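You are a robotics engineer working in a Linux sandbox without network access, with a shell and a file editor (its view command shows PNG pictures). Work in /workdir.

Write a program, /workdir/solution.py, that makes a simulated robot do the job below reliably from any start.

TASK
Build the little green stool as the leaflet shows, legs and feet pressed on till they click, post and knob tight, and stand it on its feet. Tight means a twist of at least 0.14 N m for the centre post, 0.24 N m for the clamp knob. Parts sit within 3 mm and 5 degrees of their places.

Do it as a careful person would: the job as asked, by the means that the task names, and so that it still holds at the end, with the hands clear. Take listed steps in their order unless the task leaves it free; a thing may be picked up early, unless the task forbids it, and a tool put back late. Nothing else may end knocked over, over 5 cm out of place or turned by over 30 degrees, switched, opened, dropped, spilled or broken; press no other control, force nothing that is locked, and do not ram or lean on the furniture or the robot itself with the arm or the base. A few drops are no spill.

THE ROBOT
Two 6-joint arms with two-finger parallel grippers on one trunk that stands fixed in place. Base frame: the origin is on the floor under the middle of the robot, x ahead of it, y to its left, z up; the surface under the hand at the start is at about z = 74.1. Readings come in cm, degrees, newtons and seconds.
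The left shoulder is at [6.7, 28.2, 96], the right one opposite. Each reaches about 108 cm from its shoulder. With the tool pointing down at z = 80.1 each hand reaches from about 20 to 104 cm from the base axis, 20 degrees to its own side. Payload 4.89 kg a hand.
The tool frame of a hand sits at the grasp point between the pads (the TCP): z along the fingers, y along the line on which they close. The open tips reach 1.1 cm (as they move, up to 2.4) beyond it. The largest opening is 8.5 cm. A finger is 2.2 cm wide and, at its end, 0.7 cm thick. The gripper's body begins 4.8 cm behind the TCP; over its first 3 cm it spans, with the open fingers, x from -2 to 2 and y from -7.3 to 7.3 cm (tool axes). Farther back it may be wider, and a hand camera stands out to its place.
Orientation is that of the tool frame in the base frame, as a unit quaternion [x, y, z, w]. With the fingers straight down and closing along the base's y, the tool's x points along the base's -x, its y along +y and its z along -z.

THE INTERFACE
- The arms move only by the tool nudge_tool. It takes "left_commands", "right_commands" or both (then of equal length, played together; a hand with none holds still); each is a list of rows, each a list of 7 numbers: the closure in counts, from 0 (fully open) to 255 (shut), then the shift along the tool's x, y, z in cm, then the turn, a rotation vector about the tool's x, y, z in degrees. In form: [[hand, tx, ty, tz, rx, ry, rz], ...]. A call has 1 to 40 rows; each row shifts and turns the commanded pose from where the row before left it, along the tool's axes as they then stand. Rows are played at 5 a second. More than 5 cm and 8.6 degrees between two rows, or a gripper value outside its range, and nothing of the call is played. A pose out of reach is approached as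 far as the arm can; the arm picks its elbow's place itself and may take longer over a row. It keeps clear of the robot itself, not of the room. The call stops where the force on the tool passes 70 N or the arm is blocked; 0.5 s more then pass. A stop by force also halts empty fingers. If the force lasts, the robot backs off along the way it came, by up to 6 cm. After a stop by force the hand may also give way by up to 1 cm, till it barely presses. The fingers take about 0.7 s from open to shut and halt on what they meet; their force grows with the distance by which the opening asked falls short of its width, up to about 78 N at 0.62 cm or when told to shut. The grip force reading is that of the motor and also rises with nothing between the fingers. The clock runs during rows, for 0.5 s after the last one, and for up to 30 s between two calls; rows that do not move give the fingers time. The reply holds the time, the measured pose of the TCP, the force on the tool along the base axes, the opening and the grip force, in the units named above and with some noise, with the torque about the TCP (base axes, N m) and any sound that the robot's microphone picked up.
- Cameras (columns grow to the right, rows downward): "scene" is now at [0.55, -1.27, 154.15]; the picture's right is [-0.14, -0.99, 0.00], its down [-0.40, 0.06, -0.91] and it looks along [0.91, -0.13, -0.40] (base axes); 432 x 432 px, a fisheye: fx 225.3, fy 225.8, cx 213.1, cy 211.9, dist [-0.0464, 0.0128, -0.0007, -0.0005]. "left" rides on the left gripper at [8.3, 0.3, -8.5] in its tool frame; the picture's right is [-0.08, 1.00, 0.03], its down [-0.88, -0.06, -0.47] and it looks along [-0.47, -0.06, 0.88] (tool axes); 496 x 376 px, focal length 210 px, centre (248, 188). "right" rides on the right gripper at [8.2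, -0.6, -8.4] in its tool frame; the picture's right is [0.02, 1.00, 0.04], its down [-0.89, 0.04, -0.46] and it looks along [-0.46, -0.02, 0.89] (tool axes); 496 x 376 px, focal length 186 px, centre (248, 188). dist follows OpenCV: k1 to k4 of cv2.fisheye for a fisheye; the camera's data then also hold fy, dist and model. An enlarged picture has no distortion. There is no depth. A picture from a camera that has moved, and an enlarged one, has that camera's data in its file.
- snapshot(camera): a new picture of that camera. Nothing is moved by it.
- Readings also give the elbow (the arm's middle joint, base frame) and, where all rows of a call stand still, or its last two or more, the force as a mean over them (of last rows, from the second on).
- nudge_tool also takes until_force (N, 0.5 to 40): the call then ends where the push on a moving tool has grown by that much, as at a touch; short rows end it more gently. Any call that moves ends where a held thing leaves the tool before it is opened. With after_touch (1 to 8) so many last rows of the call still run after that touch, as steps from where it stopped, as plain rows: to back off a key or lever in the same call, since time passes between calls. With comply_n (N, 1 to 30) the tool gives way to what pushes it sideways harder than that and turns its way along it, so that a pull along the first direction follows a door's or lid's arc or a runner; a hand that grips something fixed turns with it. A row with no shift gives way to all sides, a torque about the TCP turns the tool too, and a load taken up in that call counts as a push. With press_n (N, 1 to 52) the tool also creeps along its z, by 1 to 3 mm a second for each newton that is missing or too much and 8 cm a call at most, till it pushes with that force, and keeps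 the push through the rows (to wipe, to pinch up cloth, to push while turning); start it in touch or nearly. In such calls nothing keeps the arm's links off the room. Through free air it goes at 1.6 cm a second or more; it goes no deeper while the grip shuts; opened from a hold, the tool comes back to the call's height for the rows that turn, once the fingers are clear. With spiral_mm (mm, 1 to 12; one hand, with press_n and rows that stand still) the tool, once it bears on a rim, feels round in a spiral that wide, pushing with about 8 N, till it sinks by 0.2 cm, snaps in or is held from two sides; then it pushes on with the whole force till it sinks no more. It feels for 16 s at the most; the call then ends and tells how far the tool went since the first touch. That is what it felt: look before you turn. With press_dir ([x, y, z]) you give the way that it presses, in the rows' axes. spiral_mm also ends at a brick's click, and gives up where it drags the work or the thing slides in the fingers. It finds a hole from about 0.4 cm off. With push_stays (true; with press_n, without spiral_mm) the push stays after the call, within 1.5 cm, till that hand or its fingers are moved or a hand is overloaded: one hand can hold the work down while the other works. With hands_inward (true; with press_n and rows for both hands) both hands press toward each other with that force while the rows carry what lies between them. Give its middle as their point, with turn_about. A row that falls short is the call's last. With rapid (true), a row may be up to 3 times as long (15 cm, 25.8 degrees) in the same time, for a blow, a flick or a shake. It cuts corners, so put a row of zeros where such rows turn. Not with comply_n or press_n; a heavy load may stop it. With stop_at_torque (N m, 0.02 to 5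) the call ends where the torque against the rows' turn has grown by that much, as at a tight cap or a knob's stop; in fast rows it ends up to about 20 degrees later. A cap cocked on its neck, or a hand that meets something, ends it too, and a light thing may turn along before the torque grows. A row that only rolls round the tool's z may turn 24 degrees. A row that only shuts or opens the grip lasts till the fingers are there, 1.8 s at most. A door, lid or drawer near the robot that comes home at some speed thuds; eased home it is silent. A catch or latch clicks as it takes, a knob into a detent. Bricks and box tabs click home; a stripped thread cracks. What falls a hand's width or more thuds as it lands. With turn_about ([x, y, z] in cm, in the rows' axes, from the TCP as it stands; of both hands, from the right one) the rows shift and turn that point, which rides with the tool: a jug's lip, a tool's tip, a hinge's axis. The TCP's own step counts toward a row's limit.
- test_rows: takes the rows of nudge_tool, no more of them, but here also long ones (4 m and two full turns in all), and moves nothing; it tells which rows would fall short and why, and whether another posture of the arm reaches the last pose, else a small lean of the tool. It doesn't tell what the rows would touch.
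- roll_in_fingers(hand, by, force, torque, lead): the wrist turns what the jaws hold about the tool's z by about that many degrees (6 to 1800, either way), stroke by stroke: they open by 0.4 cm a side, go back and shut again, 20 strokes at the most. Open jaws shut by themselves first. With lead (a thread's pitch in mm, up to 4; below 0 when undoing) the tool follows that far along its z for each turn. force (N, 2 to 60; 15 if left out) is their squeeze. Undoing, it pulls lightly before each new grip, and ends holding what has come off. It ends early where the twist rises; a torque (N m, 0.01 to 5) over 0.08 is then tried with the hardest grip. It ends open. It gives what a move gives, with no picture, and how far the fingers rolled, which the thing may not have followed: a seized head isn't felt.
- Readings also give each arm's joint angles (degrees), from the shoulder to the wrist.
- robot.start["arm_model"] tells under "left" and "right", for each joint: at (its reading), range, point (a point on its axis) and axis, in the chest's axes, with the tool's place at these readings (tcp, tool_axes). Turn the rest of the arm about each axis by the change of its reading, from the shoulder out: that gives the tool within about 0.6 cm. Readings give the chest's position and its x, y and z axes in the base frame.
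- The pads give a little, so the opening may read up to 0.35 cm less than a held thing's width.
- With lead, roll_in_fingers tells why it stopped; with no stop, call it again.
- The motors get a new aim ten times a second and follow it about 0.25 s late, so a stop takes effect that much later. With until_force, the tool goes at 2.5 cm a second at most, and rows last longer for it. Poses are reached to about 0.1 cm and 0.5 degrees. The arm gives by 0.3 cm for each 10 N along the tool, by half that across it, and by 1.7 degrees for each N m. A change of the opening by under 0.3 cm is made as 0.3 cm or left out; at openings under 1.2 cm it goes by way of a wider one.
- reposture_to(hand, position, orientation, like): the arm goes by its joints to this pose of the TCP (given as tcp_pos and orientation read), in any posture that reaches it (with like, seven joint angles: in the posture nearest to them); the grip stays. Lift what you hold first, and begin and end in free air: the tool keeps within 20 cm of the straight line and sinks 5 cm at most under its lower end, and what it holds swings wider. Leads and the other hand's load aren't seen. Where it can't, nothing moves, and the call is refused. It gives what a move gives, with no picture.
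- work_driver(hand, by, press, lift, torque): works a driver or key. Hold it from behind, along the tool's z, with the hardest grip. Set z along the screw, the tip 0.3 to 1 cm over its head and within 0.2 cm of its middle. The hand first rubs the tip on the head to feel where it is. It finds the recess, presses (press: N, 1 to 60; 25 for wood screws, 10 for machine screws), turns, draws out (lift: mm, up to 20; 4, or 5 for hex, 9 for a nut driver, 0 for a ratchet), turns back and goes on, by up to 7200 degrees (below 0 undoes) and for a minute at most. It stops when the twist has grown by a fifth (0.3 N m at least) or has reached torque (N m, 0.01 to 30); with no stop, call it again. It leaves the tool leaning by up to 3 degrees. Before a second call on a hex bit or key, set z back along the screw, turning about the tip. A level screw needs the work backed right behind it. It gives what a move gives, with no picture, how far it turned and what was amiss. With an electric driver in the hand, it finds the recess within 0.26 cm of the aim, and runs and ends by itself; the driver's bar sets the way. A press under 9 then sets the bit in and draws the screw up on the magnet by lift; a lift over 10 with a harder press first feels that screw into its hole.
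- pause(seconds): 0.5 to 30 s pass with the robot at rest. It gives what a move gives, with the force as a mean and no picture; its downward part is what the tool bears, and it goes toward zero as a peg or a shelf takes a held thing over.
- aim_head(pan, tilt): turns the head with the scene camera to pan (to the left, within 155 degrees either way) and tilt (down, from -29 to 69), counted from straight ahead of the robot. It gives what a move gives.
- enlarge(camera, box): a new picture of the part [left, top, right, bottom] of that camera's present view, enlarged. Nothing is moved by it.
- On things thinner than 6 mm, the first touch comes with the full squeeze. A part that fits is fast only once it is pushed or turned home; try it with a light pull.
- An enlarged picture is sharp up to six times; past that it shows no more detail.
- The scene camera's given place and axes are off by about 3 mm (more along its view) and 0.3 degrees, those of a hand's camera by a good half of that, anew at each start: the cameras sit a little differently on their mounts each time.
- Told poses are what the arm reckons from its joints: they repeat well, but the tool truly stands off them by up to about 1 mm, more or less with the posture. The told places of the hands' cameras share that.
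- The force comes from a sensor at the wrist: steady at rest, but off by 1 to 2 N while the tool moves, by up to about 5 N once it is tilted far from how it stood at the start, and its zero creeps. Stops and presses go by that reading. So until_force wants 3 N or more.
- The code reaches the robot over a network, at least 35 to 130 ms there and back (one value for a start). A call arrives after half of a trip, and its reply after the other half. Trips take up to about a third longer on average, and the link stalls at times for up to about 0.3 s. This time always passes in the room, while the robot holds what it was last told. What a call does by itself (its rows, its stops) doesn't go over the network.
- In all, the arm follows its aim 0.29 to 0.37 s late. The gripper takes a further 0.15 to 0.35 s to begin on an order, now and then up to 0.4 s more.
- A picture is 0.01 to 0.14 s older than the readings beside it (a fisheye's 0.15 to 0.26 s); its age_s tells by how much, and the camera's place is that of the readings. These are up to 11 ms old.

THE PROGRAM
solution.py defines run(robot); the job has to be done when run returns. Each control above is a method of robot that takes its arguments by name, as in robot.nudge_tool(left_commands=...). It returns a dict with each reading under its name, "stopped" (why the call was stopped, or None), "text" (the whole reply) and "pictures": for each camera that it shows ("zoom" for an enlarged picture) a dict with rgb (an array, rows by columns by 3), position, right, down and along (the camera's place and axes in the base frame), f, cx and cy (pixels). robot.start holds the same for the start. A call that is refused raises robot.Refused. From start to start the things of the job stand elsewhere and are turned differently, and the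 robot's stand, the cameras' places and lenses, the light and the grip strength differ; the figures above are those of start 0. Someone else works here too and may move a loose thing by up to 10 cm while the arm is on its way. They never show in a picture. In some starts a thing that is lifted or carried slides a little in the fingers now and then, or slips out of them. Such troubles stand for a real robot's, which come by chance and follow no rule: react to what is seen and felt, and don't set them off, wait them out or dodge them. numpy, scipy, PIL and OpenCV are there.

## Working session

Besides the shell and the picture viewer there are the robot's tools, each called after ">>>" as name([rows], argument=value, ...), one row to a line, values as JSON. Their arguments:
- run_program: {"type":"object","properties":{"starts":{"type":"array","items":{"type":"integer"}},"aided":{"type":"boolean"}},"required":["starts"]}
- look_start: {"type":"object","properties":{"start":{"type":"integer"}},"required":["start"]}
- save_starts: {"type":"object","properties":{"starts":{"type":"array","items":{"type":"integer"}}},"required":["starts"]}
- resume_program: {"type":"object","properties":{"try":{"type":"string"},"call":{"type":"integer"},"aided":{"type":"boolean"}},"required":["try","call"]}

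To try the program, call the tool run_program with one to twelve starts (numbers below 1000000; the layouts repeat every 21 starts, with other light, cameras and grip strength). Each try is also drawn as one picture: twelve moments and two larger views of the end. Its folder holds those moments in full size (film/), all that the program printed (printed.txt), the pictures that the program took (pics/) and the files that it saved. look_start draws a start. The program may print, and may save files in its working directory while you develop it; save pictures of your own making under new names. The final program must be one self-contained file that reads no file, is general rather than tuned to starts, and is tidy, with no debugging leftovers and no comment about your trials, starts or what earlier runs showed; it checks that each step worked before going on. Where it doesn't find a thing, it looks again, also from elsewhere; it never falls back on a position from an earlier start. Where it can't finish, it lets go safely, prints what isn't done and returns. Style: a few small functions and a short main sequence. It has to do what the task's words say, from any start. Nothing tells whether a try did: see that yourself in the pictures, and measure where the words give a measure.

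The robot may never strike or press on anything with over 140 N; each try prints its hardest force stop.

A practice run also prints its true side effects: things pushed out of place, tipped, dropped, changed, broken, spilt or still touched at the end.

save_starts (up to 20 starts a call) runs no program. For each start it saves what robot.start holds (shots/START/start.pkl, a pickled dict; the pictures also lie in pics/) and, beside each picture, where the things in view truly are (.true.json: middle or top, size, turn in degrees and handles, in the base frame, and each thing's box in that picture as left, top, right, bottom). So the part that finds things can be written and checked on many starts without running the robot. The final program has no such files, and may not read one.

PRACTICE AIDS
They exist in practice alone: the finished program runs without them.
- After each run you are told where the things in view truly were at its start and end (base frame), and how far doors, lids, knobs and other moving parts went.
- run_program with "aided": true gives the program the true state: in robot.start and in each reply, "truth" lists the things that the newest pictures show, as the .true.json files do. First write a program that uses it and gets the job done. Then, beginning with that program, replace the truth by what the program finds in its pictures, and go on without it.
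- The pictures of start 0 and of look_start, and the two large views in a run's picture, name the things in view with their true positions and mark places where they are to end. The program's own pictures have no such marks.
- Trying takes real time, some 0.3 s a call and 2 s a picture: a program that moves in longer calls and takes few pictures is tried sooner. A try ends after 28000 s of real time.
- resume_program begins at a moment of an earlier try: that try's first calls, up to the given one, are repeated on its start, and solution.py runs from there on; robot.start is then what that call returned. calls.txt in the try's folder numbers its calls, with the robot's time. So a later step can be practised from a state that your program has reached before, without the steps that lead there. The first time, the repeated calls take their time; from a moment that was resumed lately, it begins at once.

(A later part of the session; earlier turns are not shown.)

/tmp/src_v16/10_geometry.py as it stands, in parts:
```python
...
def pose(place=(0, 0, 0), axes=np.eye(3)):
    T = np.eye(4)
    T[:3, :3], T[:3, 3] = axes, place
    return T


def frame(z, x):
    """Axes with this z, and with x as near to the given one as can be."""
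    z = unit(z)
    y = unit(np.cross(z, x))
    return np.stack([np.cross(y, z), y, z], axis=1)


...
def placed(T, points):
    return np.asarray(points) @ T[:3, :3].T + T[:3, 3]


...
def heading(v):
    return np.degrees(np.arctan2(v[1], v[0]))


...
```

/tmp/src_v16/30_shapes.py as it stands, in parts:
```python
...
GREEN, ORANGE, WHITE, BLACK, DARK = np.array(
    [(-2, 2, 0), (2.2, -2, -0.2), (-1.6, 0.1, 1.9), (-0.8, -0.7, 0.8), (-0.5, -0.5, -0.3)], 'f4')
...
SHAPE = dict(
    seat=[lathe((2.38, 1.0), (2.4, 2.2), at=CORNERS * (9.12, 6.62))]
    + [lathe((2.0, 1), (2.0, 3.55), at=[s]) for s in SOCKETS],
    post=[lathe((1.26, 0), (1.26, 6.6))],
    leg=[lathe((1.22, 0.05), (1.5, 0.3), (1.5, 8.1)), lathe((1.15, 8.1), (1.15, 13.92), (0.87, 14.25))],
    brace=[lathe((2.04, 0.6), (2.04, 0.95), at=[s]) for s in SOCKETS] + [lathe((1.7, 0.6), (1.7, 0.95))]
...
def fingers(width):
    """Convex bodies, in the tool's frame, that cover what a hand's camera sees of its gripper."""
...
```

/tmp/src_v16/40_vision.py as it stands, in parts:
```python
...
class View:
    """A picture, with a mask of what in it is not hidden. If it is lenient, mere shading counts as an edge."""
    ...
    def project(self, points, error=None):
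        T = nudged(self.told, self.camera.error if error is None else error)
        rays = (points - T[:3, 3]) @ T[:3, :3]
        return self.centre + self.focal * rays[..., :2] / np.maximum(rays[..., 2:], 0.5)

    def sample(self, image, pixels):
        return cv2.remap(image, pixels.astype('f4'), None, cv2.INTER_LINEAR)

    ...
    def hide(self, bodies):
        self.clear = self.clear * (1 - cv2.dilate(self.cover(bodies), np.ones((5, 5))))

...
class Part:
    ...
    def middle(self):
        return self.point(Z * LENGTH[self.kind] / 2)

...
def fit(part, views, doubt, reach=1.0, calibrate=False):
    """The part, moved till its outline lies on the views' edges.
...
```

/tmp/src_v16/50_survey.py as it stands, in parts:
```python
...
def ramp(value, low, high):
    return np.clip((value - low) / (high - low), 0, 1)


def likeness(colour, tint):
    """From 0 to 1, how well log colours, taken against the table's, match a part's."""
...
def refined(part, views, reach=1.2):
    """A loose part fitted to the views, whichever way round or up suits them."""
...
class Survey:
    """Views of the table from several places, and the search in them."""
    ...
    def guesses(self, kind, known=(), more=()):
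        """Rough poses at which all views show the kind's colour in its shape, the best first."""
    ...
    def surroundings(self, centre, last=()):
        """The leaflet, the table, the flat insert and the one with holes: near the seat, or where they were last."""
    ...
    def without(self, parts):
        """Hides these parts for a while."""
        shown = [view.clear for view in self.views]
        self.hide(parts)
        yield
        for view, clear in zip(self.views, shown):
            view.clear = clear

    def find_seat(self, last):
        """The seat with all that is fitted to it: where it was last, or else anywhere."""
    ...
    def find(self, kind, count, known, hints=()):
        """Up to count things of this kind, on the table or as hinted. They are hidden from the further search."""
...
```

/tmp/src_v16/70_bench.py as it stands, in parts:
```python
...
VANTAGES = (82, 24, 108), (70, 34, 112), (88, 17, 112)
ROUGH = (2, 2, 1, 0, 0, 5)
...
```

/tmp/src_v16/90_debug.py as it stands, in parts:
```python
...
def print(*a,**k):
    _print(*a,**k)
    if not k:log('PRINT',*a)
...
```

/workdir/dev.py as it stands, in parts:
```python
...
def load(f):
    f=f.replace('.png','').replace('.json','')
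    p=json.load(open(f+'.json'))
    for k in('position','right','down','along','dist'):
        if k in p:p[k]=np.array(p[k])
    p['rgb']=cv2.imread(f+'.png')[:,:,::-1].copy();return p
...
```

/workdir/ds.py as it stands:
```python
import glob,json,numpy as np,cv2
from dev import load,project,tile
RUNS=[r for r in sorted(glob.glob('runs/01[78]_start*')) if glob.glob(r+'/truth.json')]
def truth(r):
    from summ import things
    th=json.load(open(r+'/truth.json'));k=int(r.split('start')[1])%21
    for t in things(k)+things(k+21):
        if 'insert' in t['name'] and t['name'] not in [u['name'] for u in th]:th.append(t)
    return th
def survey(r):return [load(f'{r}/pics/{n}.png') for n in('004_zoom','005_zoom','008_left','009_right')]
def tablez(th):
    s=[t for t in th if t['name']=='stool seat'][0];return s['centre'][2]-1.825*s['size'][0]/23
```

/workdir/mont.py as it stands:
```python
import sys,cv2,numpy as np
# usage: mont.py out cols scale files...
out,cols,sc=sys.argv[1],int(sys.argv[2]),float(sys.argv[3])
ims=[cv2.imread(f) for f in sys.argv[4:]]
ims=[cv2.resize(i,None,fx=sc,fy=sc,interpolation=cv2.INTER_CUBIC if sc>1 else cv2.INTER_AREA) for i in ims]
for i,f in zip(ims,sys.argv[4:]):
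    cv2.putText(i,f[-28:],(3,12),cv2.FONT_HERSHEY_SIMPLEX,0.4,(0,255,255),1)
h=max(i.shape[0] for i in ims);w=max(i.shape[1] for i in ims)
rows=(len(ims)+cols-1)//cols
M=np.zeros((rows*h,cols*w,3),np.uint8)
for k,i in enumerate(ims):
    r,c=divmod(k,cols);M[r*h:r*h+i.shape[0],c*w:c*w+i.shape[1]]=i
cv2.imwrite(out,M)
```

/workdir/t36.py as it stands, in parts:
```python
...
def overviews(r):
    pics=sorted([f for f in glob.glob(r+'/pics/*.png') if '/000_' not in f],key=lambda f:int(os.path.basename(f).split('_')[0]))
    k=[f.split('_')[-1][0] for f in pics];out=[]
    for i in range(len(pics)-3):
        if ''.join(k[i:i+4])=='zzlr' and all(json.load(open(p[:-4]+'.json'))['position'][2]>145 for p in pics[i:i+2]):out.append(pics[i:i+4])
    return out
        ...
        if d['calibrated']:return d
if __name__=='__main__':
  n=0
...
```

View /tmp/m.png

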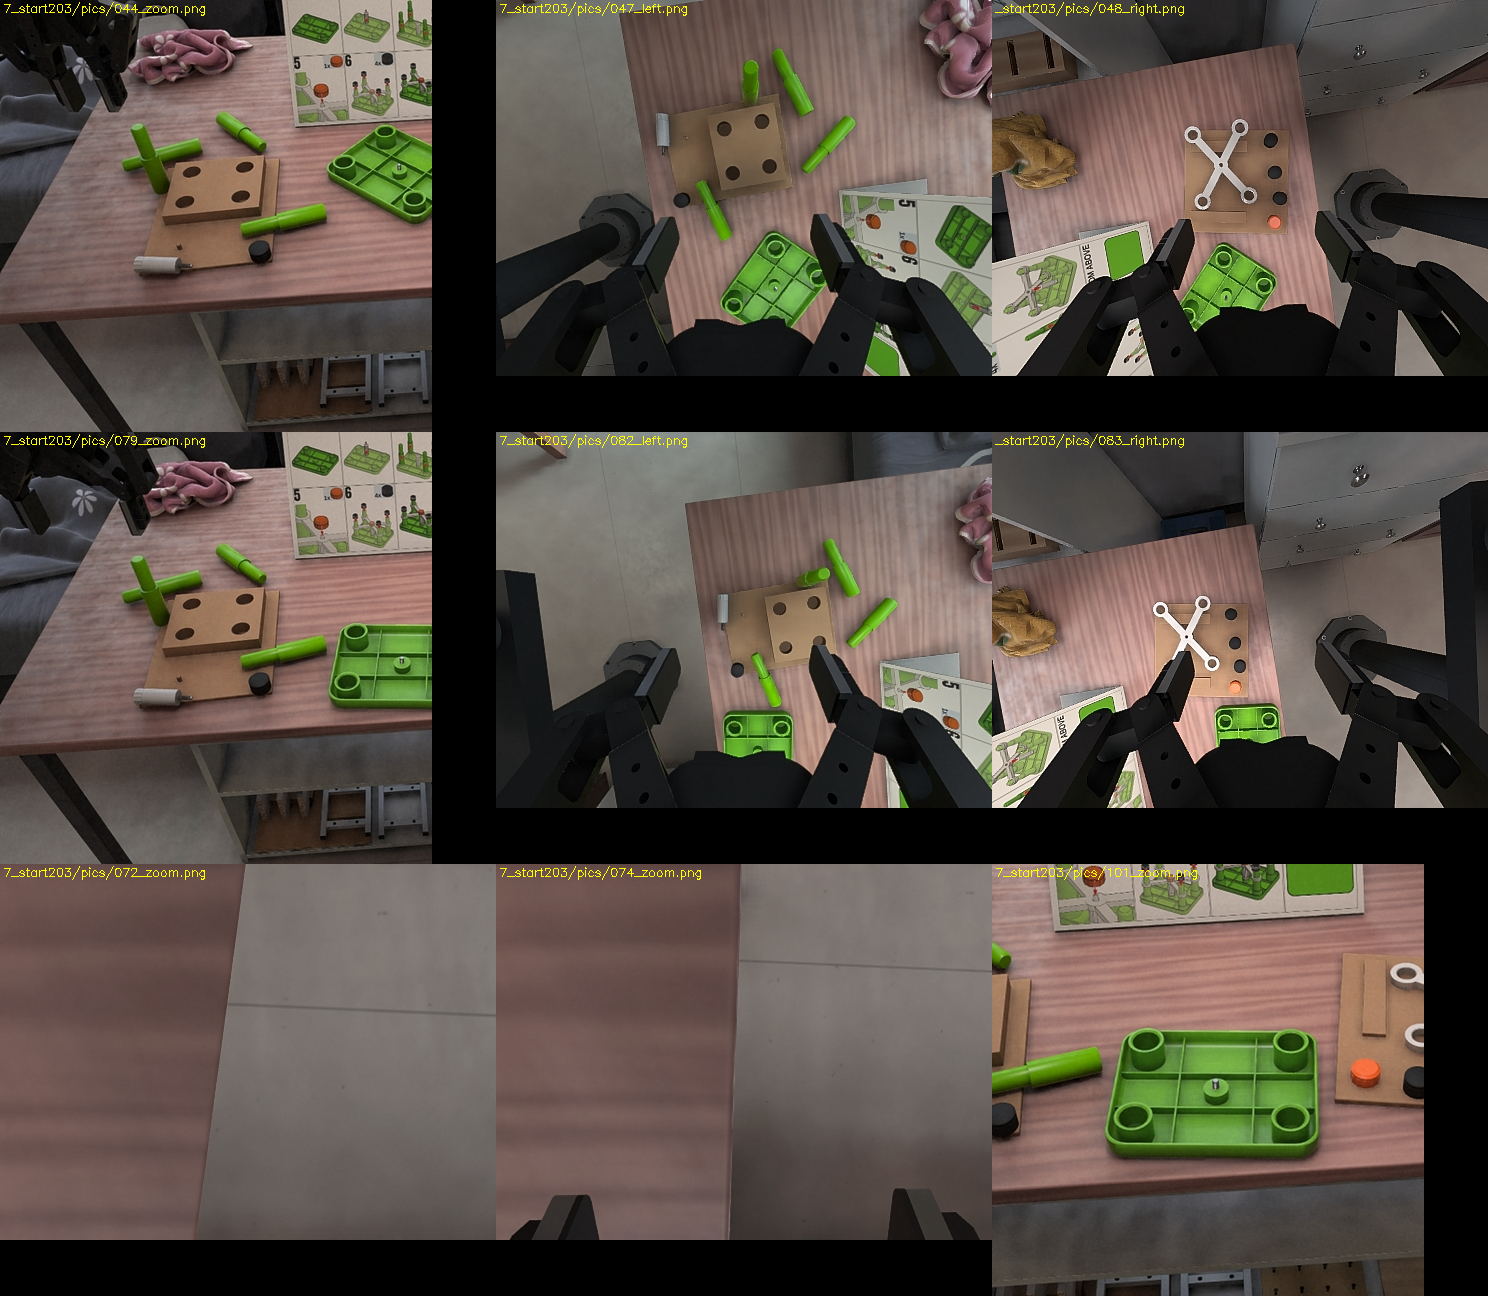

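```bash
cd /workdir && cat vt.py | head -40; cat > t43.py <<'E'
from t36 import *
class C:error=np.zeros(6)
def vw(ps):
    vs=[]
    for p in ps:
        class C:error=np.zeros(6)
        vs.append(View(load(p[:-4]),C))
    return vs
def masked(ps,van,mid):
    vs=vw(ps)
    for v,s in zip(vs[2:],(1,-1)):v.hide([placed(pose([van[0],mid+s*van[1],van[2]],frame(0.45*s*Y-Z,s*Y)),b) for b in fingers(8.5)])
    return vs
if __name__=='__main__':
  r=sys.argv[1];tz=float(sys.argv[2]);o=overviews(r)
  print([os.path.basename(x[0]) for x in o])
  vs=vw(o[0]);g=Survey(vs,tz,1.0).guesses('seat');seat=fit(g[0][1],vs,ROUGH,1.5);c=seat.middle;print(c,seat.quality)
  S=Survey(masked(o[2],VANTAGES[0],c[1]),tz,1.0);seat=S.find_seat(seat)
  with S.without([seat]):fixed=S.surroundings(c,())
  for p in fixed:print(p.kind,p.middle.round(1),round(heading(p.pose[:3,0]),1))
  print(placed(fixed[1].pose,SHAPE['table'][0]).round(1))
  S.hide(S.find('brace',1,fixed+[seat]))
  for s,p in S.guesses('post',fixed+[seat])[:14]:
      q=refined(p,S.views);print('%.2f'%s,p.middle.round(1),p.upright,'->',q.middle.round(1),'q%.2f'%q.quality,'%.2f'%(s*q.quality))
  ims=[np.hstack([cv2.resize(np.uint8(255*x),(496,376)) for x in (likeness(c,WHITE),ramp(c[...,2]-c[...,0],-.2,.5),ramp(c[...,1],-.6,.6))]) for c in S.colours]
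  cv2.imwrite('/tmp/m.png',np.vstack([ims[0],ims[2],ims[3]]))
E
python t43.py runs/077_start203 74.5
```

```text
import glob,json,sys,time
exec(''.join(open(f).read() for f in sorted(glob.glob('src/[1-8]*.py'))))
from ds import RUNS,truth,tablez,load,tile
np.set_printoptions(precision=2,suppress=True,linewidth=220)
NAMES={'stool leg':'leg','centre post':'post','clamp knob':'knob','rubber foot':'foot','cross brace':'brace','stool seat':'seat'}
class Cam:
    def __init__(s,r,name):
        s.name=name;s.arm=name!='scene';s.error=np.zeros(6);s.doubt=np.array([.3,.3,.5,.3,.3,.3])*(.55 if s.arm else 1)
        if s.arm:
            import re
            l=[x for x in open(r+'/log.txt') if x.startswith('  #7 ')][0];p=eval(re.search(name[0].upper()+r'\d+ (\[.*?\])',l)[1]);sd=1 if name=='left' else -1
            s.mount=inverse(pose(p,frame([0,sd*np.sin(.42),-np.cos(.42)],sd*Y)))@camera_pose(load(r+'/pics/'+('008_left' if sd>0 else '009_right')))
    def view(s,f,w=8.5):
        v=View(load(f),s)
        if s.arm:v.hide([placed(v.told@inverse(s.mount),b) for b in fingers(w)])
        return v
def dataset(r):
    C={n:Cam(r,n) for n in('scene','left','right')};P=[f for f in sorted(glob.glob(r+'/pics/*.png')) if '/000_' not in f][1:]
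    sv=[C['scene'].view(P[0]),C['scene'].view(P[1]),C['left'].view(P[3]),C['right'].view(P[4])]
    cal=[C['right' if 'right' in f else 'left'].view(f) for f in P[5:10]]
    idx=json.load(open(r+'/index.json'))[5:] if glob.glob(r+'/index.json') else []
    th=truth(r);seat=[t for t in th if t['name']=='stool seat'][0]
    close=[([t for t in th if t['centre']==c][0],[C['left' if c[1]>seat['centre'][1] else 'right'].view(f,5.2) for f in P[10+2*i:12+2*i]]) for i,(n,c,_) in enumerate(idx)]
    return C,sv,cal,close,th,seat
def draw(v,parts,mask=True):
    im=np.clip(v.rgb[:,:,::-1]*1.3,0,255).astype('u1').copy()
    if mask:cv2.drawContours(im,cv2.findContours((v.clear<.5).astype('u1'),cv2.RETR_LIST,1)[0],-1,(255,255,0),1)
    for p in parts:
        for u in v.project(v.outline(p.bodies(),v.clear)[0]):cv2.circle(im,tuple(np.int32(u*8+4)),4,(255,0,255),-1,shift=3)
    return im
['006_zoom.png', '029_zoom.png', '044_zoom.png', '079_zoom.png', '113_zoom.png', '145_zoom.png', '177_zoom.png', '208_zoom.png', '239_zoom.png', '269_zoom.png', '300_zoom.png']
[88.56  9.58 76.73] 0.37609736787427744
leaflet [106.9  10.5  74.5] 5.8
table [61.2  9.  74.5] 5.0
tray [ 83.9 -19.1  74.5] -2.0
block [83.2 41.4 76.1] 9.0
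[[ 66.6 -53.2  74.5]
 [ 55.7  71.3  74.5]
 [137.4  78.4  74.5]
 [148.3 -46.1  74.5]]
0.63 [104.3  24.3  78.3] True -> [104.5  24.7  79.1] q0.22 0.14
0.58 [59.  70.  78.3] True -> [58.8 70.7 78.9] q0.07 0.04
0.54 [103.   14.   78.2] False -> [102.6  14.2  77.7] q0.30 0.16
0.51 [106.3   1.3  78.3] True -> [106.3   1.7  78.4] q0.11 0.06
0.51 [108.   -6.7  76.2] False -> [108.1  -7.   76.6] q0.49 0.25
0.51 [62.3 70.  78.3] True -> [62.7 70.3 78.3] q0.03 0.01
0.50 [105.7  10.   78.3] True -> [106.1  11.1  79. ] q0.19 0.10
0.46 [104.7  23.3  76.2] False -> [105.   23.2  76.5] q0.30 0.14
0.43 [109.3  32.3  76.2] False -> [110.5  32.7  76.7] q0.13 0.05
0.43 [105.   20.   78.3] True -> [105.5  19.6  78.8] q0.22 0.09
0.41 [100.   70.3  76.2] False -> [100.   70.9  76.7] q0.01 0.00
0.41 [95.  70.3 76.2] False -> [95.  70.7 76.6] q0.03 0.01
0.40 [104.   70.3  76.2] False -> [103.8  71.1  76.7] q0.03 0.01
0.39 [97.7 70.3 76.2] False -> [97.7 70.8 76.7] q0.05 0.02
```

View /tmp/m.png

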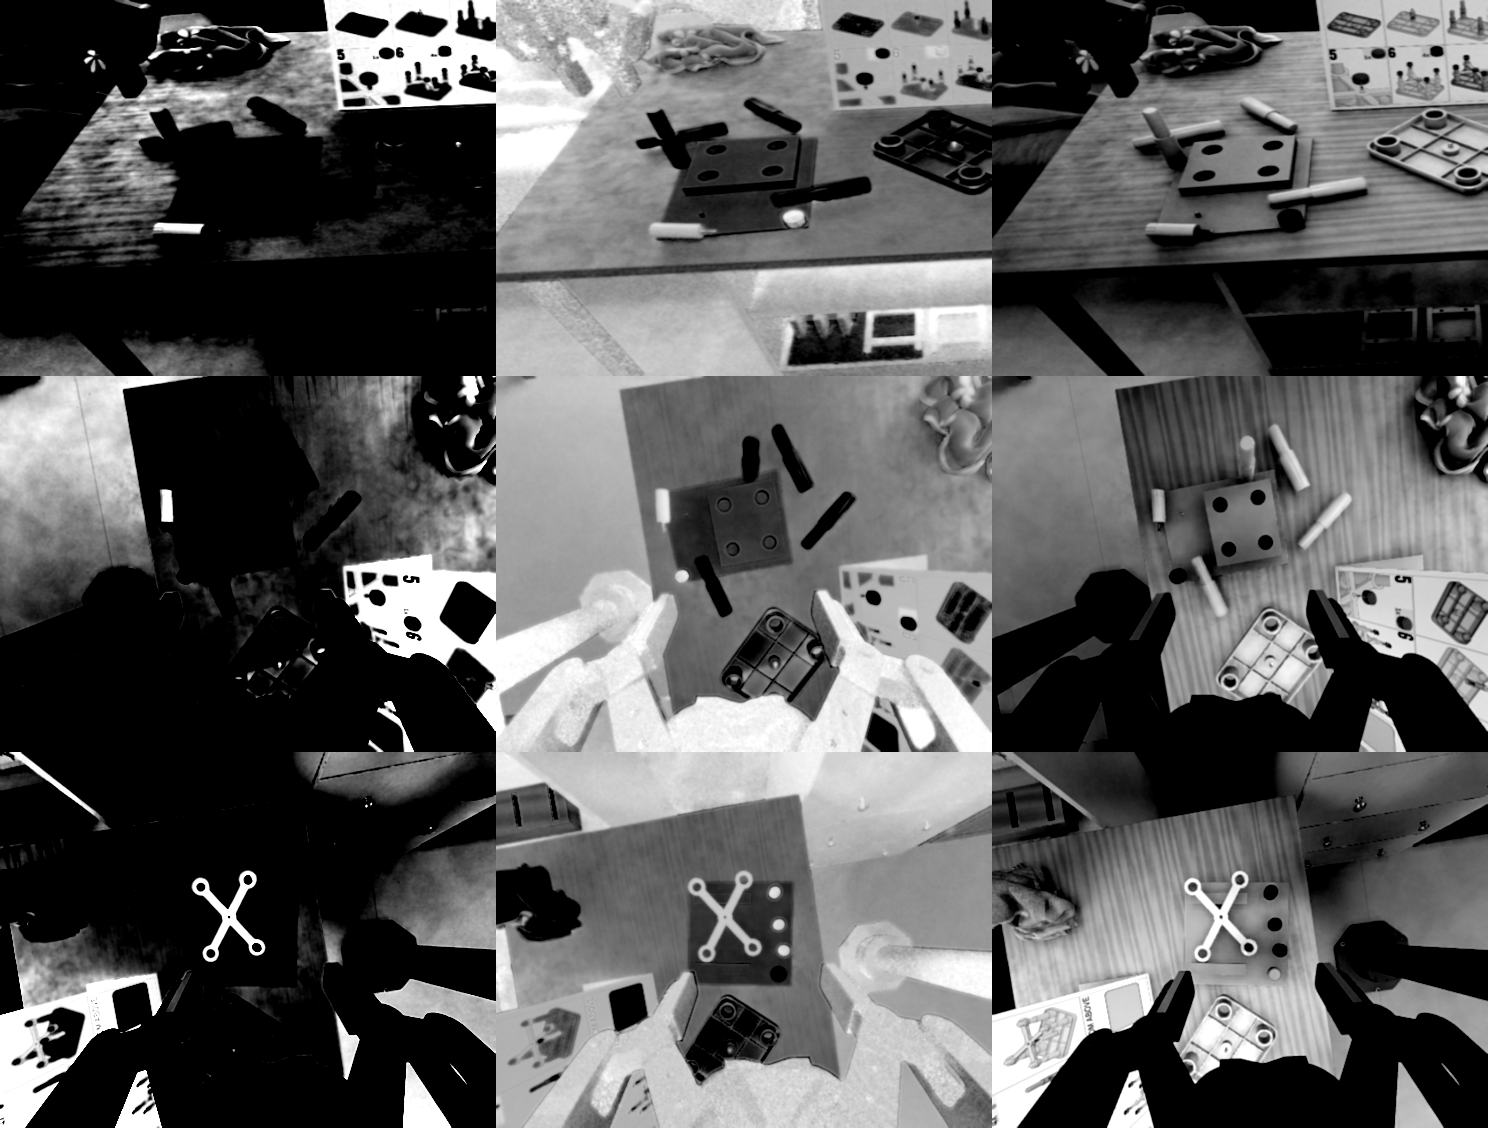

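```bash
cd /workdir && cat > t44.py <<'E'
from t43 import *
r=sys.argv[1];tz=float(sys.argv[2]);o=overviews(r);P=np.array(eval(sys.argv[3]))
vs=vw(o[0]);g=Survey(vs,tz,1.0).guesses('seat');seat=fit(g[0][1],vs,ROUGH,1.5);c=seat.middle
for k,van in((1,0),(2,0),(3,1)):
  S=Survey(masked(o[k],VANTAGES[van],c[1]),tz,1.0);seat=S.find_seat(seat)
  with S.without([seat]):fixed=S.surroundings(c,())
  print(placed(fixed[1].pose,SHAPE['table'][0])[:2].round(1).tolist())
  S.hide(fixed[:1]);S.hide(S.find('brace',1,fixed+[seat]))
  for v,col in zip(S.views,S.colours):
    px=v.project(P[None,None]);print(px,v.sample(v.clear,px),v.sample(likeness(col,WHITE),px),v.sample(col,px))
  for s,p in S.guesses('post',fixed+[seat])[:12]:
      q=refined(p,S.views);print('%.2f'%s,p.middle.round(1),p.upright,'->',q.middle.round(1),'q%.2f'%q.quality,'%.2f'%(s*q.quality))
E
python t44.py runs/077_start203 74.5 "(64.1,45.4,76.4)"; cat src/40_vision.py
```

```text
[[66.6, -53.3, 74.5], [55.7, 71.2, 74.5]]
[[[156.6  273.99]]] [[1.]] [[0.]] [[[-0.87 -0.85 -0.73]]]
[[[-212.14  278.37]]] [[0.]] [[0.]] [[[0. 0. 0.]]]
[[[164.93 131.71]]] [[1.]] [[1.]] [[[0.11 0.21 0.5 ]]]
[[[339.92 440.4 ]]] [[0.]] [[0.]] [[[0. 0. 0.]]]
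0.47 [61.7 70.3 76.2] False -> [61.8 70.8 76.5] q0.27 0.12
0.46 [62.7 70.  78.3] True -> [62.2 69.7 78.3] q0.03 0.01
0.42 [112.7  32.7  78.3] True -> [113.4  32.3  78.9] q0.28 0.12
0.40 [113.   70.3  76.2] False -> [112.9  70.6  76.4] q0.07 0.03
0.37 [99.7 70.3 76.2] False -> [99.6 70.9 76.7] q0.01 0.00
0.37 [95.  70.7 76.2] False -> [95.2 71.1 76.9] q0.04 0.01
0.36 [110.   68.7  78.3] True -> [110.6  67.6  78.3] q0.15 0.05
0.36 [97.7 70.7 76.2] False -> [97.7 70.6 76.1] q0.03 0.01
0.35 [104.3  70.3  76.2] False -> [104.3  70.3  76.2] q0.00 0.00
0.30 [110.3  64.7  76.2] False -> [110.8  64.   76.4] q0.08 0.02
0.30 [107.   68.3  76.2] False -> [107.   68.3  76.2] q0.00 0.00
0.30 [91.3 70.7 76.2] False -> [91.1 71.4 76.7] q0.05 0.01
[[66.6, -53.2, 74.5], [55.7, 71.3, 74.5]]
[[[156.72 272.02]]] [[1.]] [[0.]] [[[-0.81 -0.82 -0.7 ]]]
[[[-212.2   278.37]]] [[0.]] [[0.]] [[[0. 0. 0.]]]
[[[164.64 131.31]]] [[1.]] [[1.]] [[[0.1  0.22 0.51]]]
[[[338.77 439.06]]] [[0.]] [[0.]] [[[0. 0. 0.]]]
0.58 [59.  70.  78.3] True -> [58.8 70.7 78.9] q0.07 0.04
0.51 [62.3 70.  78.3] True -> [62.7 70.3 78.3] q0.03 0.01
0.41 [100.   70.3  76.2] False -> [100.   70.9  76.7] q0.01 0.00
0.41 [95.  70.3 76.2] False -> [95.  70.7 76.6] q0.03 0.01
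0.40 [104.   70.3  76.2] False -> [103.8  71.1  76.7] q0.03 0.01
0.39 [97.7 70.3 76.2] False -> [97.7 70.8 76.7] q0.05 0.02
0.39 [111.3  32.7  78.3] True -> [111.7  32.1  78.6] q0.25 0.10
0.34 [113.3  33.   76.2] False -> [113.2  31.8  76.3] q0.29 0.10
0.33 [110.3  64.7  76.2] False -> [109.9  64.7  75.6] q0.02 0.01
0.33 [115.   32.7  78.3] True -> [114.6  32.3  78. ] q0.27 0.09
0.32 [91.  70.7 76.2] False -> [91.  70.9 76.4] q0.03 0.01
0.32 [86.3 70.7 76.2] False -> [86.3 70.7 76.2] q0.00 0.00
[[66.7, -53.4, 74.5], [55.8, 71.2, 74.5]]
[[[156.68 272.02]]] [[1.]] [[0.]] [[[-0.82 -0.86 -0.72]]]
[[[-212.2   278.37]]] [[0.]] [[0.]] [[[0. 0. 0.]]]
[[[225.33 177.46]]] [[1.]] [[0.94]] [[[-0.04  0.09  0.32]]]
[[[295.02 449.31]]] [[0.]] [[0.]] [[[0. 0. 0.]]]
0.44 [109.7  70.   76.2] False -> [110.1  69.7  76.7] q0.04 0.02
0.37 [111.7  70.3  76.2] False -> [111.7  70.6  76.5] q0.04 0.01
0.34 [106.7  66.3  78.3] True -> [106.9  66.1  78.5] q0.08 0.03
0.33 [64.7 71.  78.3] True -> [64.6 71.5 78.6] q0.07 0.02
0.33 [107.7  68.3  76.2] False -> [107.7  68.3  76.2] q0.02 0.01
0.32 [108.7  65.   76.2] False -> [108.6  64.8  75.9] q0.04 0.01
0.32 [107.   68.7  78.3] True -> [107.   68.7  78.4] q0.00 0.00
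0.30 [61.3 71.  76.2] False -> [61.3 71.3 76.4] q0.27 0.08
0.29 [110.   68.7  78.3] True -> [110.3  68.1  78.3] q0.12 0.03
0.27 [105.7  59.7  78.3] True -> [106.2  59.   78.6] q0.06 0.02
0.27 [102.3  31.7  78.3] True -> [102.9  31.1  78.8] q0.09 0.02
0.26 [104.7  32.3  78.3] True -> [104.7  32.6  78.3] q0.04 0.01

# ---------------------------------------------------------------- seeing

def nudged(T, change, about=(0, 0, 0)):
    """The pose, shifted and turned by six numbers in its own axes."""
    R = Rotation.from_rotvec(change[3:6], degrees=True).as_matrix()
    return T @ pose(change[:3] + about - R @ about, R)


def camera_pose(picture):
    return pose(picture['position'], np.stack([picture[k] for k in ('right', 'down', 'along')], axis=1))


class Camera:
    """A camera, and how far it truly sits from its told place."""

    def __init__(self, rig, name, arm=None):
        self.rig, self.name, self.arm, self.error = rig, name, arm, np.zeros(6)
        self.doubt = np.array([0.3, 0.3, 0.5, 0.3, 0.3, 0.3]) * (0.55 if arm else 1)
        self.lens = rig.call('snapshot', camera=name)['pictures'][name]
        self.mount = inverse(self.carrier()) @ camera_pose(self.lens)

    def carrier(self):
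        return self.arm.pose if self.arm else np.eye(4)

    def look(self, hidden=(), point=None, radius=None):
        """A new view, with the arms and these parts hidden: all that the camera sees, or enlarged round a point."""
        if point is None:
            picture = self.rig.call('snapshot', camera=self.name)['pictures'][self.name]
        else:
            picture = self.rig.call('enlarge', camera=self.name, box=self.window(point, radius))['pictures']['zoom']
        view, bodies = View(picture, self), [body for part in hidden for body in part.bodies()]
        for arm in self.rig.arms:
            hand = [placed(arm.pose, body) for body in fingers(arm.reading('opening'))]
            if arm is self.arm:
                view.hide(hand)
            else:
                bodies += hand + [ball[:3] + ball[3] * BALL for ball in arm.balls(arm.pose, OPEN) if ball[3] > 2]
        view.hide([body for body in bodies if placed(inverse(view.told), body)[:, 2].min() > 2])
        return view

    def window(self, point, radius):
        lens, size = self.lens, np.array(self.lens['rgb'].shape[1::-1])
        ray = placed(inverse(self.carrier() @ self.mount), point)
        depth = max(ray[2], 1)
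        if lens.get('model') == 'fisheye':
            depth = np.linalg.norm(ray) * np.sinc(angle(ray, Z) / 180)
        half = size / 2 * np.clip(2 * radius * lens['f'] / depth / size.min(), 0.2, 1)
        middle = np.clip(lens['f'] * ray[:2] / depth + (lens['cx'], lens['cy']), half, size - half)
        return [int(round(v)) for v in (*(middle - half), *(middle + half))]


class View:
    """A picture, with a mask of what in it is not hidden. If it is lenient, mere shading counts as an edge."""

    lenient = False

    def __init__(self, picture, camera):
        self.camera, self.told = camera, camera_pose(picture)
        self.focal, self.centre = picture['f'], np.array([picture['cx'], picture['cy']]) - 0.5
        self.rgb = cv2.GaussianBlur(np.asarray(picture['rgb'], 'f4'), (0, 0), 0.8)
        self.clear = np.ones(self.rgb.shape[:2], 'f4')

    def project(self, points, error=None):
        T = nudged(self.told, self.camera.error if error is None else error)
        rays = (points - T[:3, 3]) @ T[:3, :3]
        return self.centre + self.focal * rays[..., :2] / np.maximum(rays[..., 2:], 0.5)

    def sample(self, image, pixels):
        return cv2.remap(image, pixels.astype('f4'), None, cv2.INTER_LINEAR)

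    def cover(self, bodies):
        mask = np.zeros(self.clear.shape, 'f4')
        for body in bodies:
            cv2.fillConvexPoly(mask, cv2.convexHull(np.int32(8 * self.project(body))), 1, shift=3)
        return mask

    def hide(self, bodies):
        self.clear = self.clear * (1 - cv2.dilate(self.cover(bodies), np.ones((5, 5))))

    def outline(self, bodies, clear):
        """Points on the bodies' common outline that the view shows, and its normals there."""
        points, normals = [], []
        for body in bodies:
            pixels = self.project(body)
            ring = cv2.convexHull(pixels.astype('f4'), returnPoints=False)[:, 0]
            ring = np.append(ring, ring[0])
            sides = np.diff(pixels[ring], axis=0)
            along = np.append(0, np.cumsum(np.linalg.norm(sides, axis=1)))
            at = np.linspace(0, along[-1], int(np.clip(along[-1] / 4, 12, 240)), endpoint=False)
            points.append(np.stack([np.interp(at, along, c) for c in body[ring].T], axis=1))
            normals.append(unit(sides[np.searchsorted(along, at, 'right') - 1])[:, ::-1] * (1, -1))
        points, normals = np.vstack(points), np.vstack(normals)
        near = self.project(points)[:, None] + normals[:, None] * np.array([[3], [-3]])
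        shown = (self.sample(self.cover(bodies), near)[:, 0] < 0.1) & (self.sample(clear, near).min(1) > 0.9)
        return points[shown], normals[shown]

    def edges(self, part, reach):
        """Seeks the outline within reach: its points and normals, the edges found, and their weights."""
        clear = self.clear * (1 - self.cover(part.trim()))
        points, normals = self.outline(part.bodies(), clear)
        if not len(points):
            return points, normals, normals, np.zeros(0)
        pixels, each = self.project(points), np.arange(len(points))
        span = int(np.clip(reach * self.focal / np.linalg.norm(points.mean(0) - self.told[:3, 3]), 3, 60))
        steps = np.arange(-span - 3, span + 4)
        line = pixels[:, None] + normals[:, None] * steps[:, None]
        rgb, clear = self.sample(self.rgb, line), self.sample(clear, line) > 0.99
        colour = np.log(rgb + 8)
        jump = (colour[:, :-6] + colour[:, 1:-5] - colour[:, 5:-1] - colour[:, 6:]) / 2
        tint = unit(jump) if self.lenient else np.broadcast_to(TINT[part.kind], jump.shape)
        drop = (jump * tint).sum(2) * clear[:, :-6] * clear[:, 6:]
        lengths = np.linalg.norm(rgb[:, 2:] - rgb[:, :-2], axis=2)[:, 2:-2]
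        best = (lengths ** 0.3 * np.clip(drop, 0, 1.5) * np.exp(-0.5 * (steps[3:-3] / span) ** 2)).argmax(1)
        near = rgb[each[:, None], best[:, None] + np.arange(7)]
        level = (near * tint[each, best, None] / (near[:, -1:] + 8)).sum(2)
        falls = np.maximum(-np.diff(level, axis=1), 1e-6) ** 2
        offset = steps[best + 3] + falls @ np.arange(-2.5, 3) / falls.sum(1)
        return points, normals, pixels + normals * offset[:, None], np.clip(4 * drop[each, best] - 0.8, 0, 1)


class Part:
    """A thing and where it is. The seat also lists the kinds and places of what is fitted to it."""

    def __init__(self, kind, T, scale, fitted=()):
        self.kind, self.pose, self.scale, self.fitted, self.quality = kind, T, scale, fitted, 0.0

    @property
    def axis(self):
        return self.pose[:3, 2]

    @property
    def upright(self):
        return abs(self.axis[2]) > 0.75

    @property
    def middle(self):
        return self.point(Z * LENGTH[self.kind] / 2)

    @property
    def centre(self):
        """The middle of the thing together with what is fitted to it."""
        return self.point(Z * max([LENGTH[self.kind]] + [at[2] + LENGTH[kind] for kind, at in self.fitted]) / 2)

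    @property
    def due(self):
        """The kind that is to be fitted next."""
        return next(filter(self.vacant, STEPS), None)

    def point(self, local):
        return placed(self.pose, self.scale * np.asarray(local))

    def place(self, at):
        return pose(self.point(at), self.pose[:3, :3])

    def vacant(self, kind):
        return [at for at in STEPS[kind] if (kind, at) not in self.fitted]

    def fittings(self):
        return [Part(kind, self.place(at), self.scale) for kind, at in self.fitted]

    def bodies(self):
        """The bodies that show in its colour."""
        legs = [part for part in self.fittings() if part.kind == 'leg']
        top = [self.point(SEAT_TOP)] if legs and self.axis[2] < 0.5 else []
        return [part.point(body) for part in [self] + legs for body in SHAPE[part.kind]] + top

    def trim(self):
        """The bodies of other colours that are fitted to it."""
        return [body for part in self.fittings() if part.kind != 'leg' for body in part.solids()]

    def solids(self):
        return [part.point(body) for part in [self] + self.fittings() for body in SOLID[part.kind]]

    def at(self, T):
        return Part(self.kind, T, self.scale, self.fitted)

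    def carried(self, T):
        return self.at(T @ self.pose)

    def reversed(self):
        return self.at(self.pose @ pose(Z * LENGTH[self.kind] * self.scale, turn(X, 180)))

    def changed(self, change):
        about = Z * LENGTH[self.kind] / 2 * self.scale
        return Part(self.kind, nudged(self.pose, change, about), self.scale + change[6], self.fitted)


def fit(part, views, doubt, reach=1.0, calibrate=False):
    """The part, moved till its outline lies on the views' edges.

    doubt tells how far off its shifts and turns may be, in its own axes. With calibrate,
    the part's size and the cameras' errors are found too.
    """
    cameras = list({view.camera: None for view in views}) if calibrate else []
    doubt = np.concatenate([doubt, [0.03 * calibrate]] + [camera.doubt for camera in cameras])
    state = np.concatenate([np.zeros(7)] + [camera.error / camera.doubt for camera in cameras])
    free = np.eye(len(state))[doubt > 0]

    def misses(state):
        change = state * doubt
        guess, errors = part.changed(change), dict(zip(cameras, change[7:].reshape(-1, 6)))
        return np.concatenate([
            ((view.project(guess.point(local), errors.get(view.camera)) - found) * normals).sum(1) / blur
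            for view, local, normals, found, blur in matches])

    for span in np.geomspace(reach, 0.2, 6):
        guess, matches, weights = part.changed(state * doubt), [], []
        for view in views:
            points, normals, found, weight = view.edges(guess, span)
            blur = 0.6 + 0.04 * view.focal / np.linalg.norm(guess.middle - view.told[:3, 3])
            matches.append((view, placed(inverse(guess.pose), points) / guess.scale, normals, found, blur))
            weights.extend(weight)
        for _ in range(2):
            miss = misses(state)
            trust = 0.3 * np.array(weights) / (1 + (miss * 0.15 / span) ** 2) ** 2
            J = np.stack([misses(state + 1e-3 * step) - miss for step in free]) / 1e-3
            state = state - np.linalg.solve(J * trust @ J.T + np.eye(len(J)), J * trust @ miss + free @ state) @ free
        for camera, error in zip(cameras, (state * doubt)[7:].reshape(-1, 6)):
            camera.error = error
    result = part.changed(state * doubt)
    result.quality = np.sum(weights * np.exp(-(misses(state) / 1.5) ** 2)) / max(len(weights), 30)
    return result
```

```bash
cd /workdir && ls runs/077_start218/pics/*.png | xargs -n1 basename | sed 's/.png//' | tr '\n' ' ' | cut -c1-1200; python t44.py runs/077_start218 74.1 "(64.1,45.4,76.4)" | grep -v '^\[\[\['
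```

```text
000_left 000_right 000_scene 002_scene 003_left 004_right 006_zoom 007_zoom 010_left 011_right 015_left 017_left 021_right 024_right 026_right 029_zoom 030_zoom 032_left 033_right 040_left 041_zoom 044_zoom 045_zoom 047_left 048_right 052_zoom 054_zoom 071_zoom 074_zoom 079_zoom 080_zoom 082_left 083_right 087_zoom 090_zoom 094_zoom 096_zoom 098_zoom 101_zoom 111_zoom 112_zoom 116_zoom 117_zoom 118_zoom 128_zoom 129_zoom 131_left 132_right 133_zoom 135_zoom 140_zoom 141_zoom 142_zoom 148_zoom 149_zoom 152_left 153_right 154_zoom 155_zoom 160_zoom 161_zoom 162_zoom 174_zoom 175_zoom 178_left 179_right 182_zoom 185_zoom 188_zoom 190_zoom 192_zoom 195_zoom 196_zoom 197_zoom 199_left 200_right 202_zoom 203_zoom 206_left 207_right 209_zoom 210_zoom 212_left 213_right 216_zoom 217_zoom 219_left 220_right 223_zoom 226_zoom 229_zoom 231_zoom 233_zoom 235_zoom 236_zoom 238_zoom 240_left 241_right 244_zoom 246_zoom 250_zoom 252_zoom 254_zoom 256_zoom 267_zoom 268_zoom 270_left 271_right 275_zoom 277_zoom 280_zoom 282_zoom 284_zoom 287_zoom 288_zoom 289_zoom 291_left 292_right 295_zoom 297_zoom 301_zoom 304_zoom 306_zoom 308_zoom 
[[67.8, -66.0, 74.1], [61.2, 58.8, 74.1]]
0.77 [73.7 32.3 75.8] False -> [73.6 32.3 75.2] q0.73 0.56
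[[67.7, -66.0, 74.1], [61.2, 58.8, 74.1]]
0.78 [73.7 32.3 75.8] False -> [73.6 32.3 75.2] q0.72 0.56
[[67.8, -64.9, 74.1], [59.1, 59.8, 74.1]]
```

View /workdir/runs/077_start218/film.png

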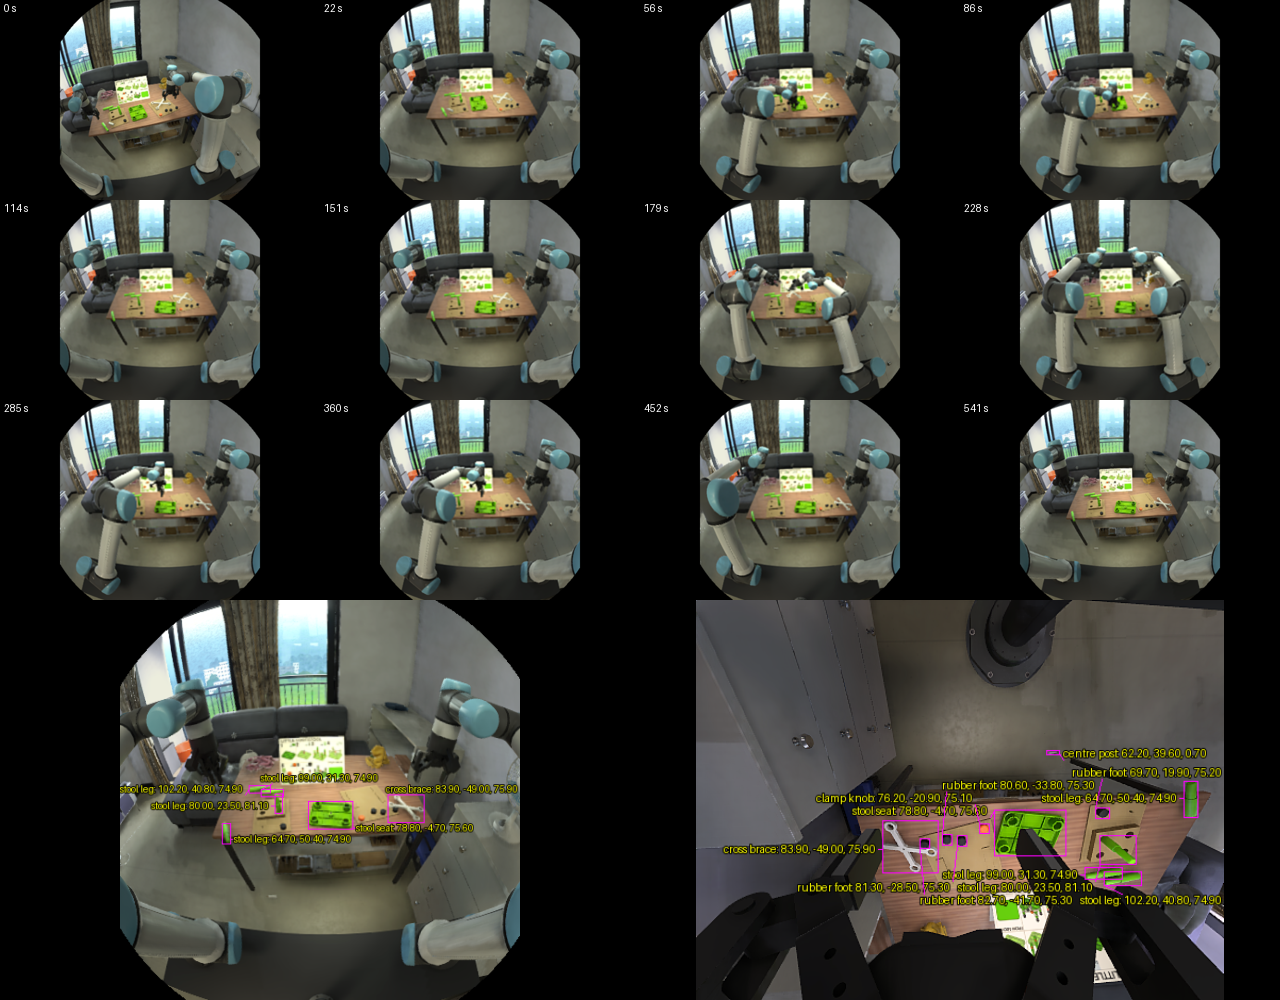

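```bash
cd /workdir && P=runs/077_start218/pics && python mont.py /tmp/m.png 3 1.0 $P/044_zoom.png $P/047_left.png $P/071_zoom.png $P/074_zoom.png $P/079_zoom.png $P/082_left.png $P/083_right.png $P/111_zoom.png $P/112_zoom.png
```

```text
(no output)
```

View /tmp/m.png

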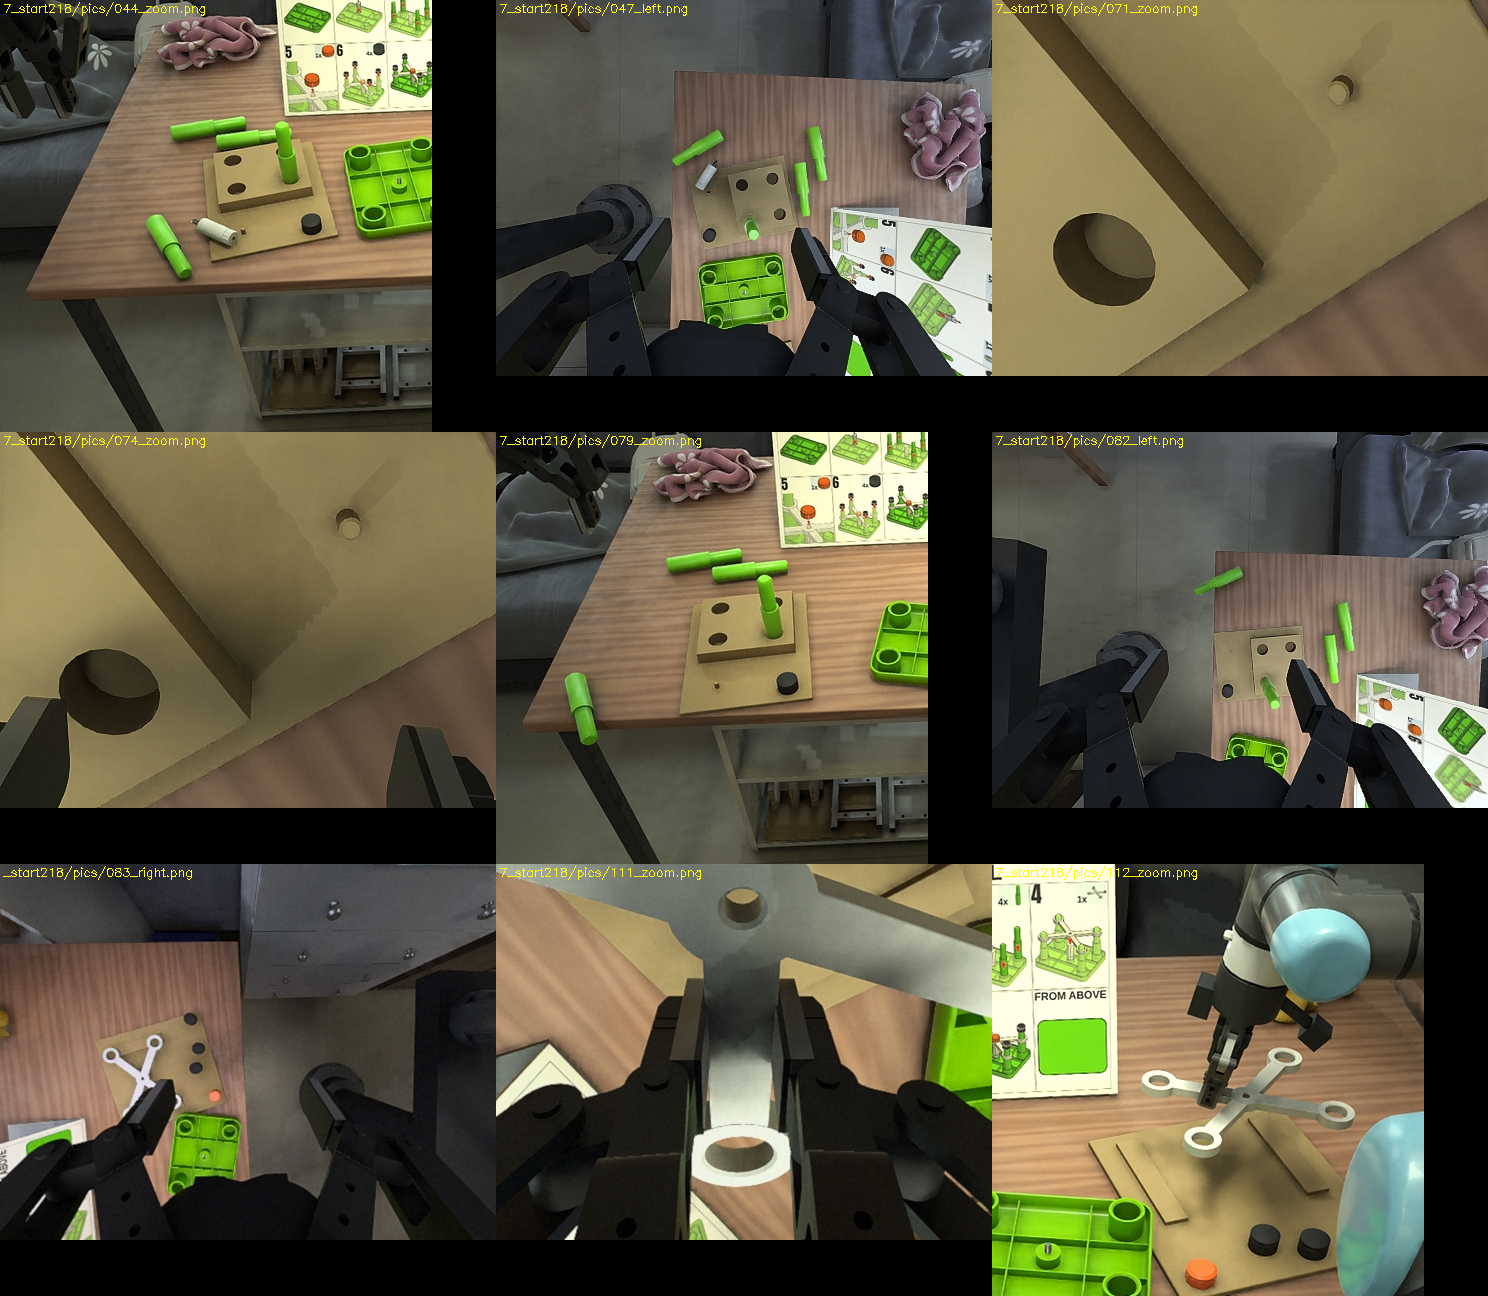

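```bash
cd /workdir && sed -n 40,66p runs/077_start218/calls.txt | tr '\n' ';'; ls runs/077_start218/film; cp solution.py /tmp/final_v16.py; cat > /tmp/probe.py <<'E'
import numpy as np
def run(robot):
    s=robot.start
    print({k:s[k] for k in ('t','left_tcp_pos','left_orientation','left_opening','left_contact_force','right_tcp_pos','stopped') if k in s})
    r=robot.enlarge(camera='scene',box=[90,130,270,310])
    th=r.get('truth') or [];th=th['things'] if isinstance(th,dict) else th
    print([(t['name'],t['centre']) for t in th])
E
cp /tmp/probe.py solution.py; P=runs/077_start218/pics && python mont.py /tmp/m.png 2 1.0 $P/052_zoom.png $P/054_zoom.png
```

```text
40 65.7 s snapshot;41 74.8 s nudge_tool;42 77.3 s nudge_tool;43 77.3 s enlarge;44 79.3 s nudge_tool;45 79.4 s enlarge;46 80.6 s nudge_tool;47 81.9 s nudge_tool;48 84.6 s nudge_tool;49 86.1 s nudge_tool;50 87.8 s nudge_tool;51 89.1 s nudge_tool;52 90.8 s nudge_tool;53 95.5 s nudge_tool;54 98.5 s nudge_tool;55 99.8 s nudge_tool;56 101.4 s nudge_tool;57 105.2 s nudge_tool;58 105.3 s enlarge;59 107.4 s nudge_tool;60 107.5 s enlarge;61 108.8 s nudge_tool;62 110.2 s nudge_tool;63 113.5 s nudge_tool;64 113.5 s enlarge;65 113.6 s enlarge;66 116.6 s nudge_tool;00_0s.png
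01_22s.png
02_56s.png
03_86s.png
04_114s.png
05_151s.png
06_179s.png
07_228s.png
08_285s.png
09_360s.png
10_452s.png
11_541s.png
```

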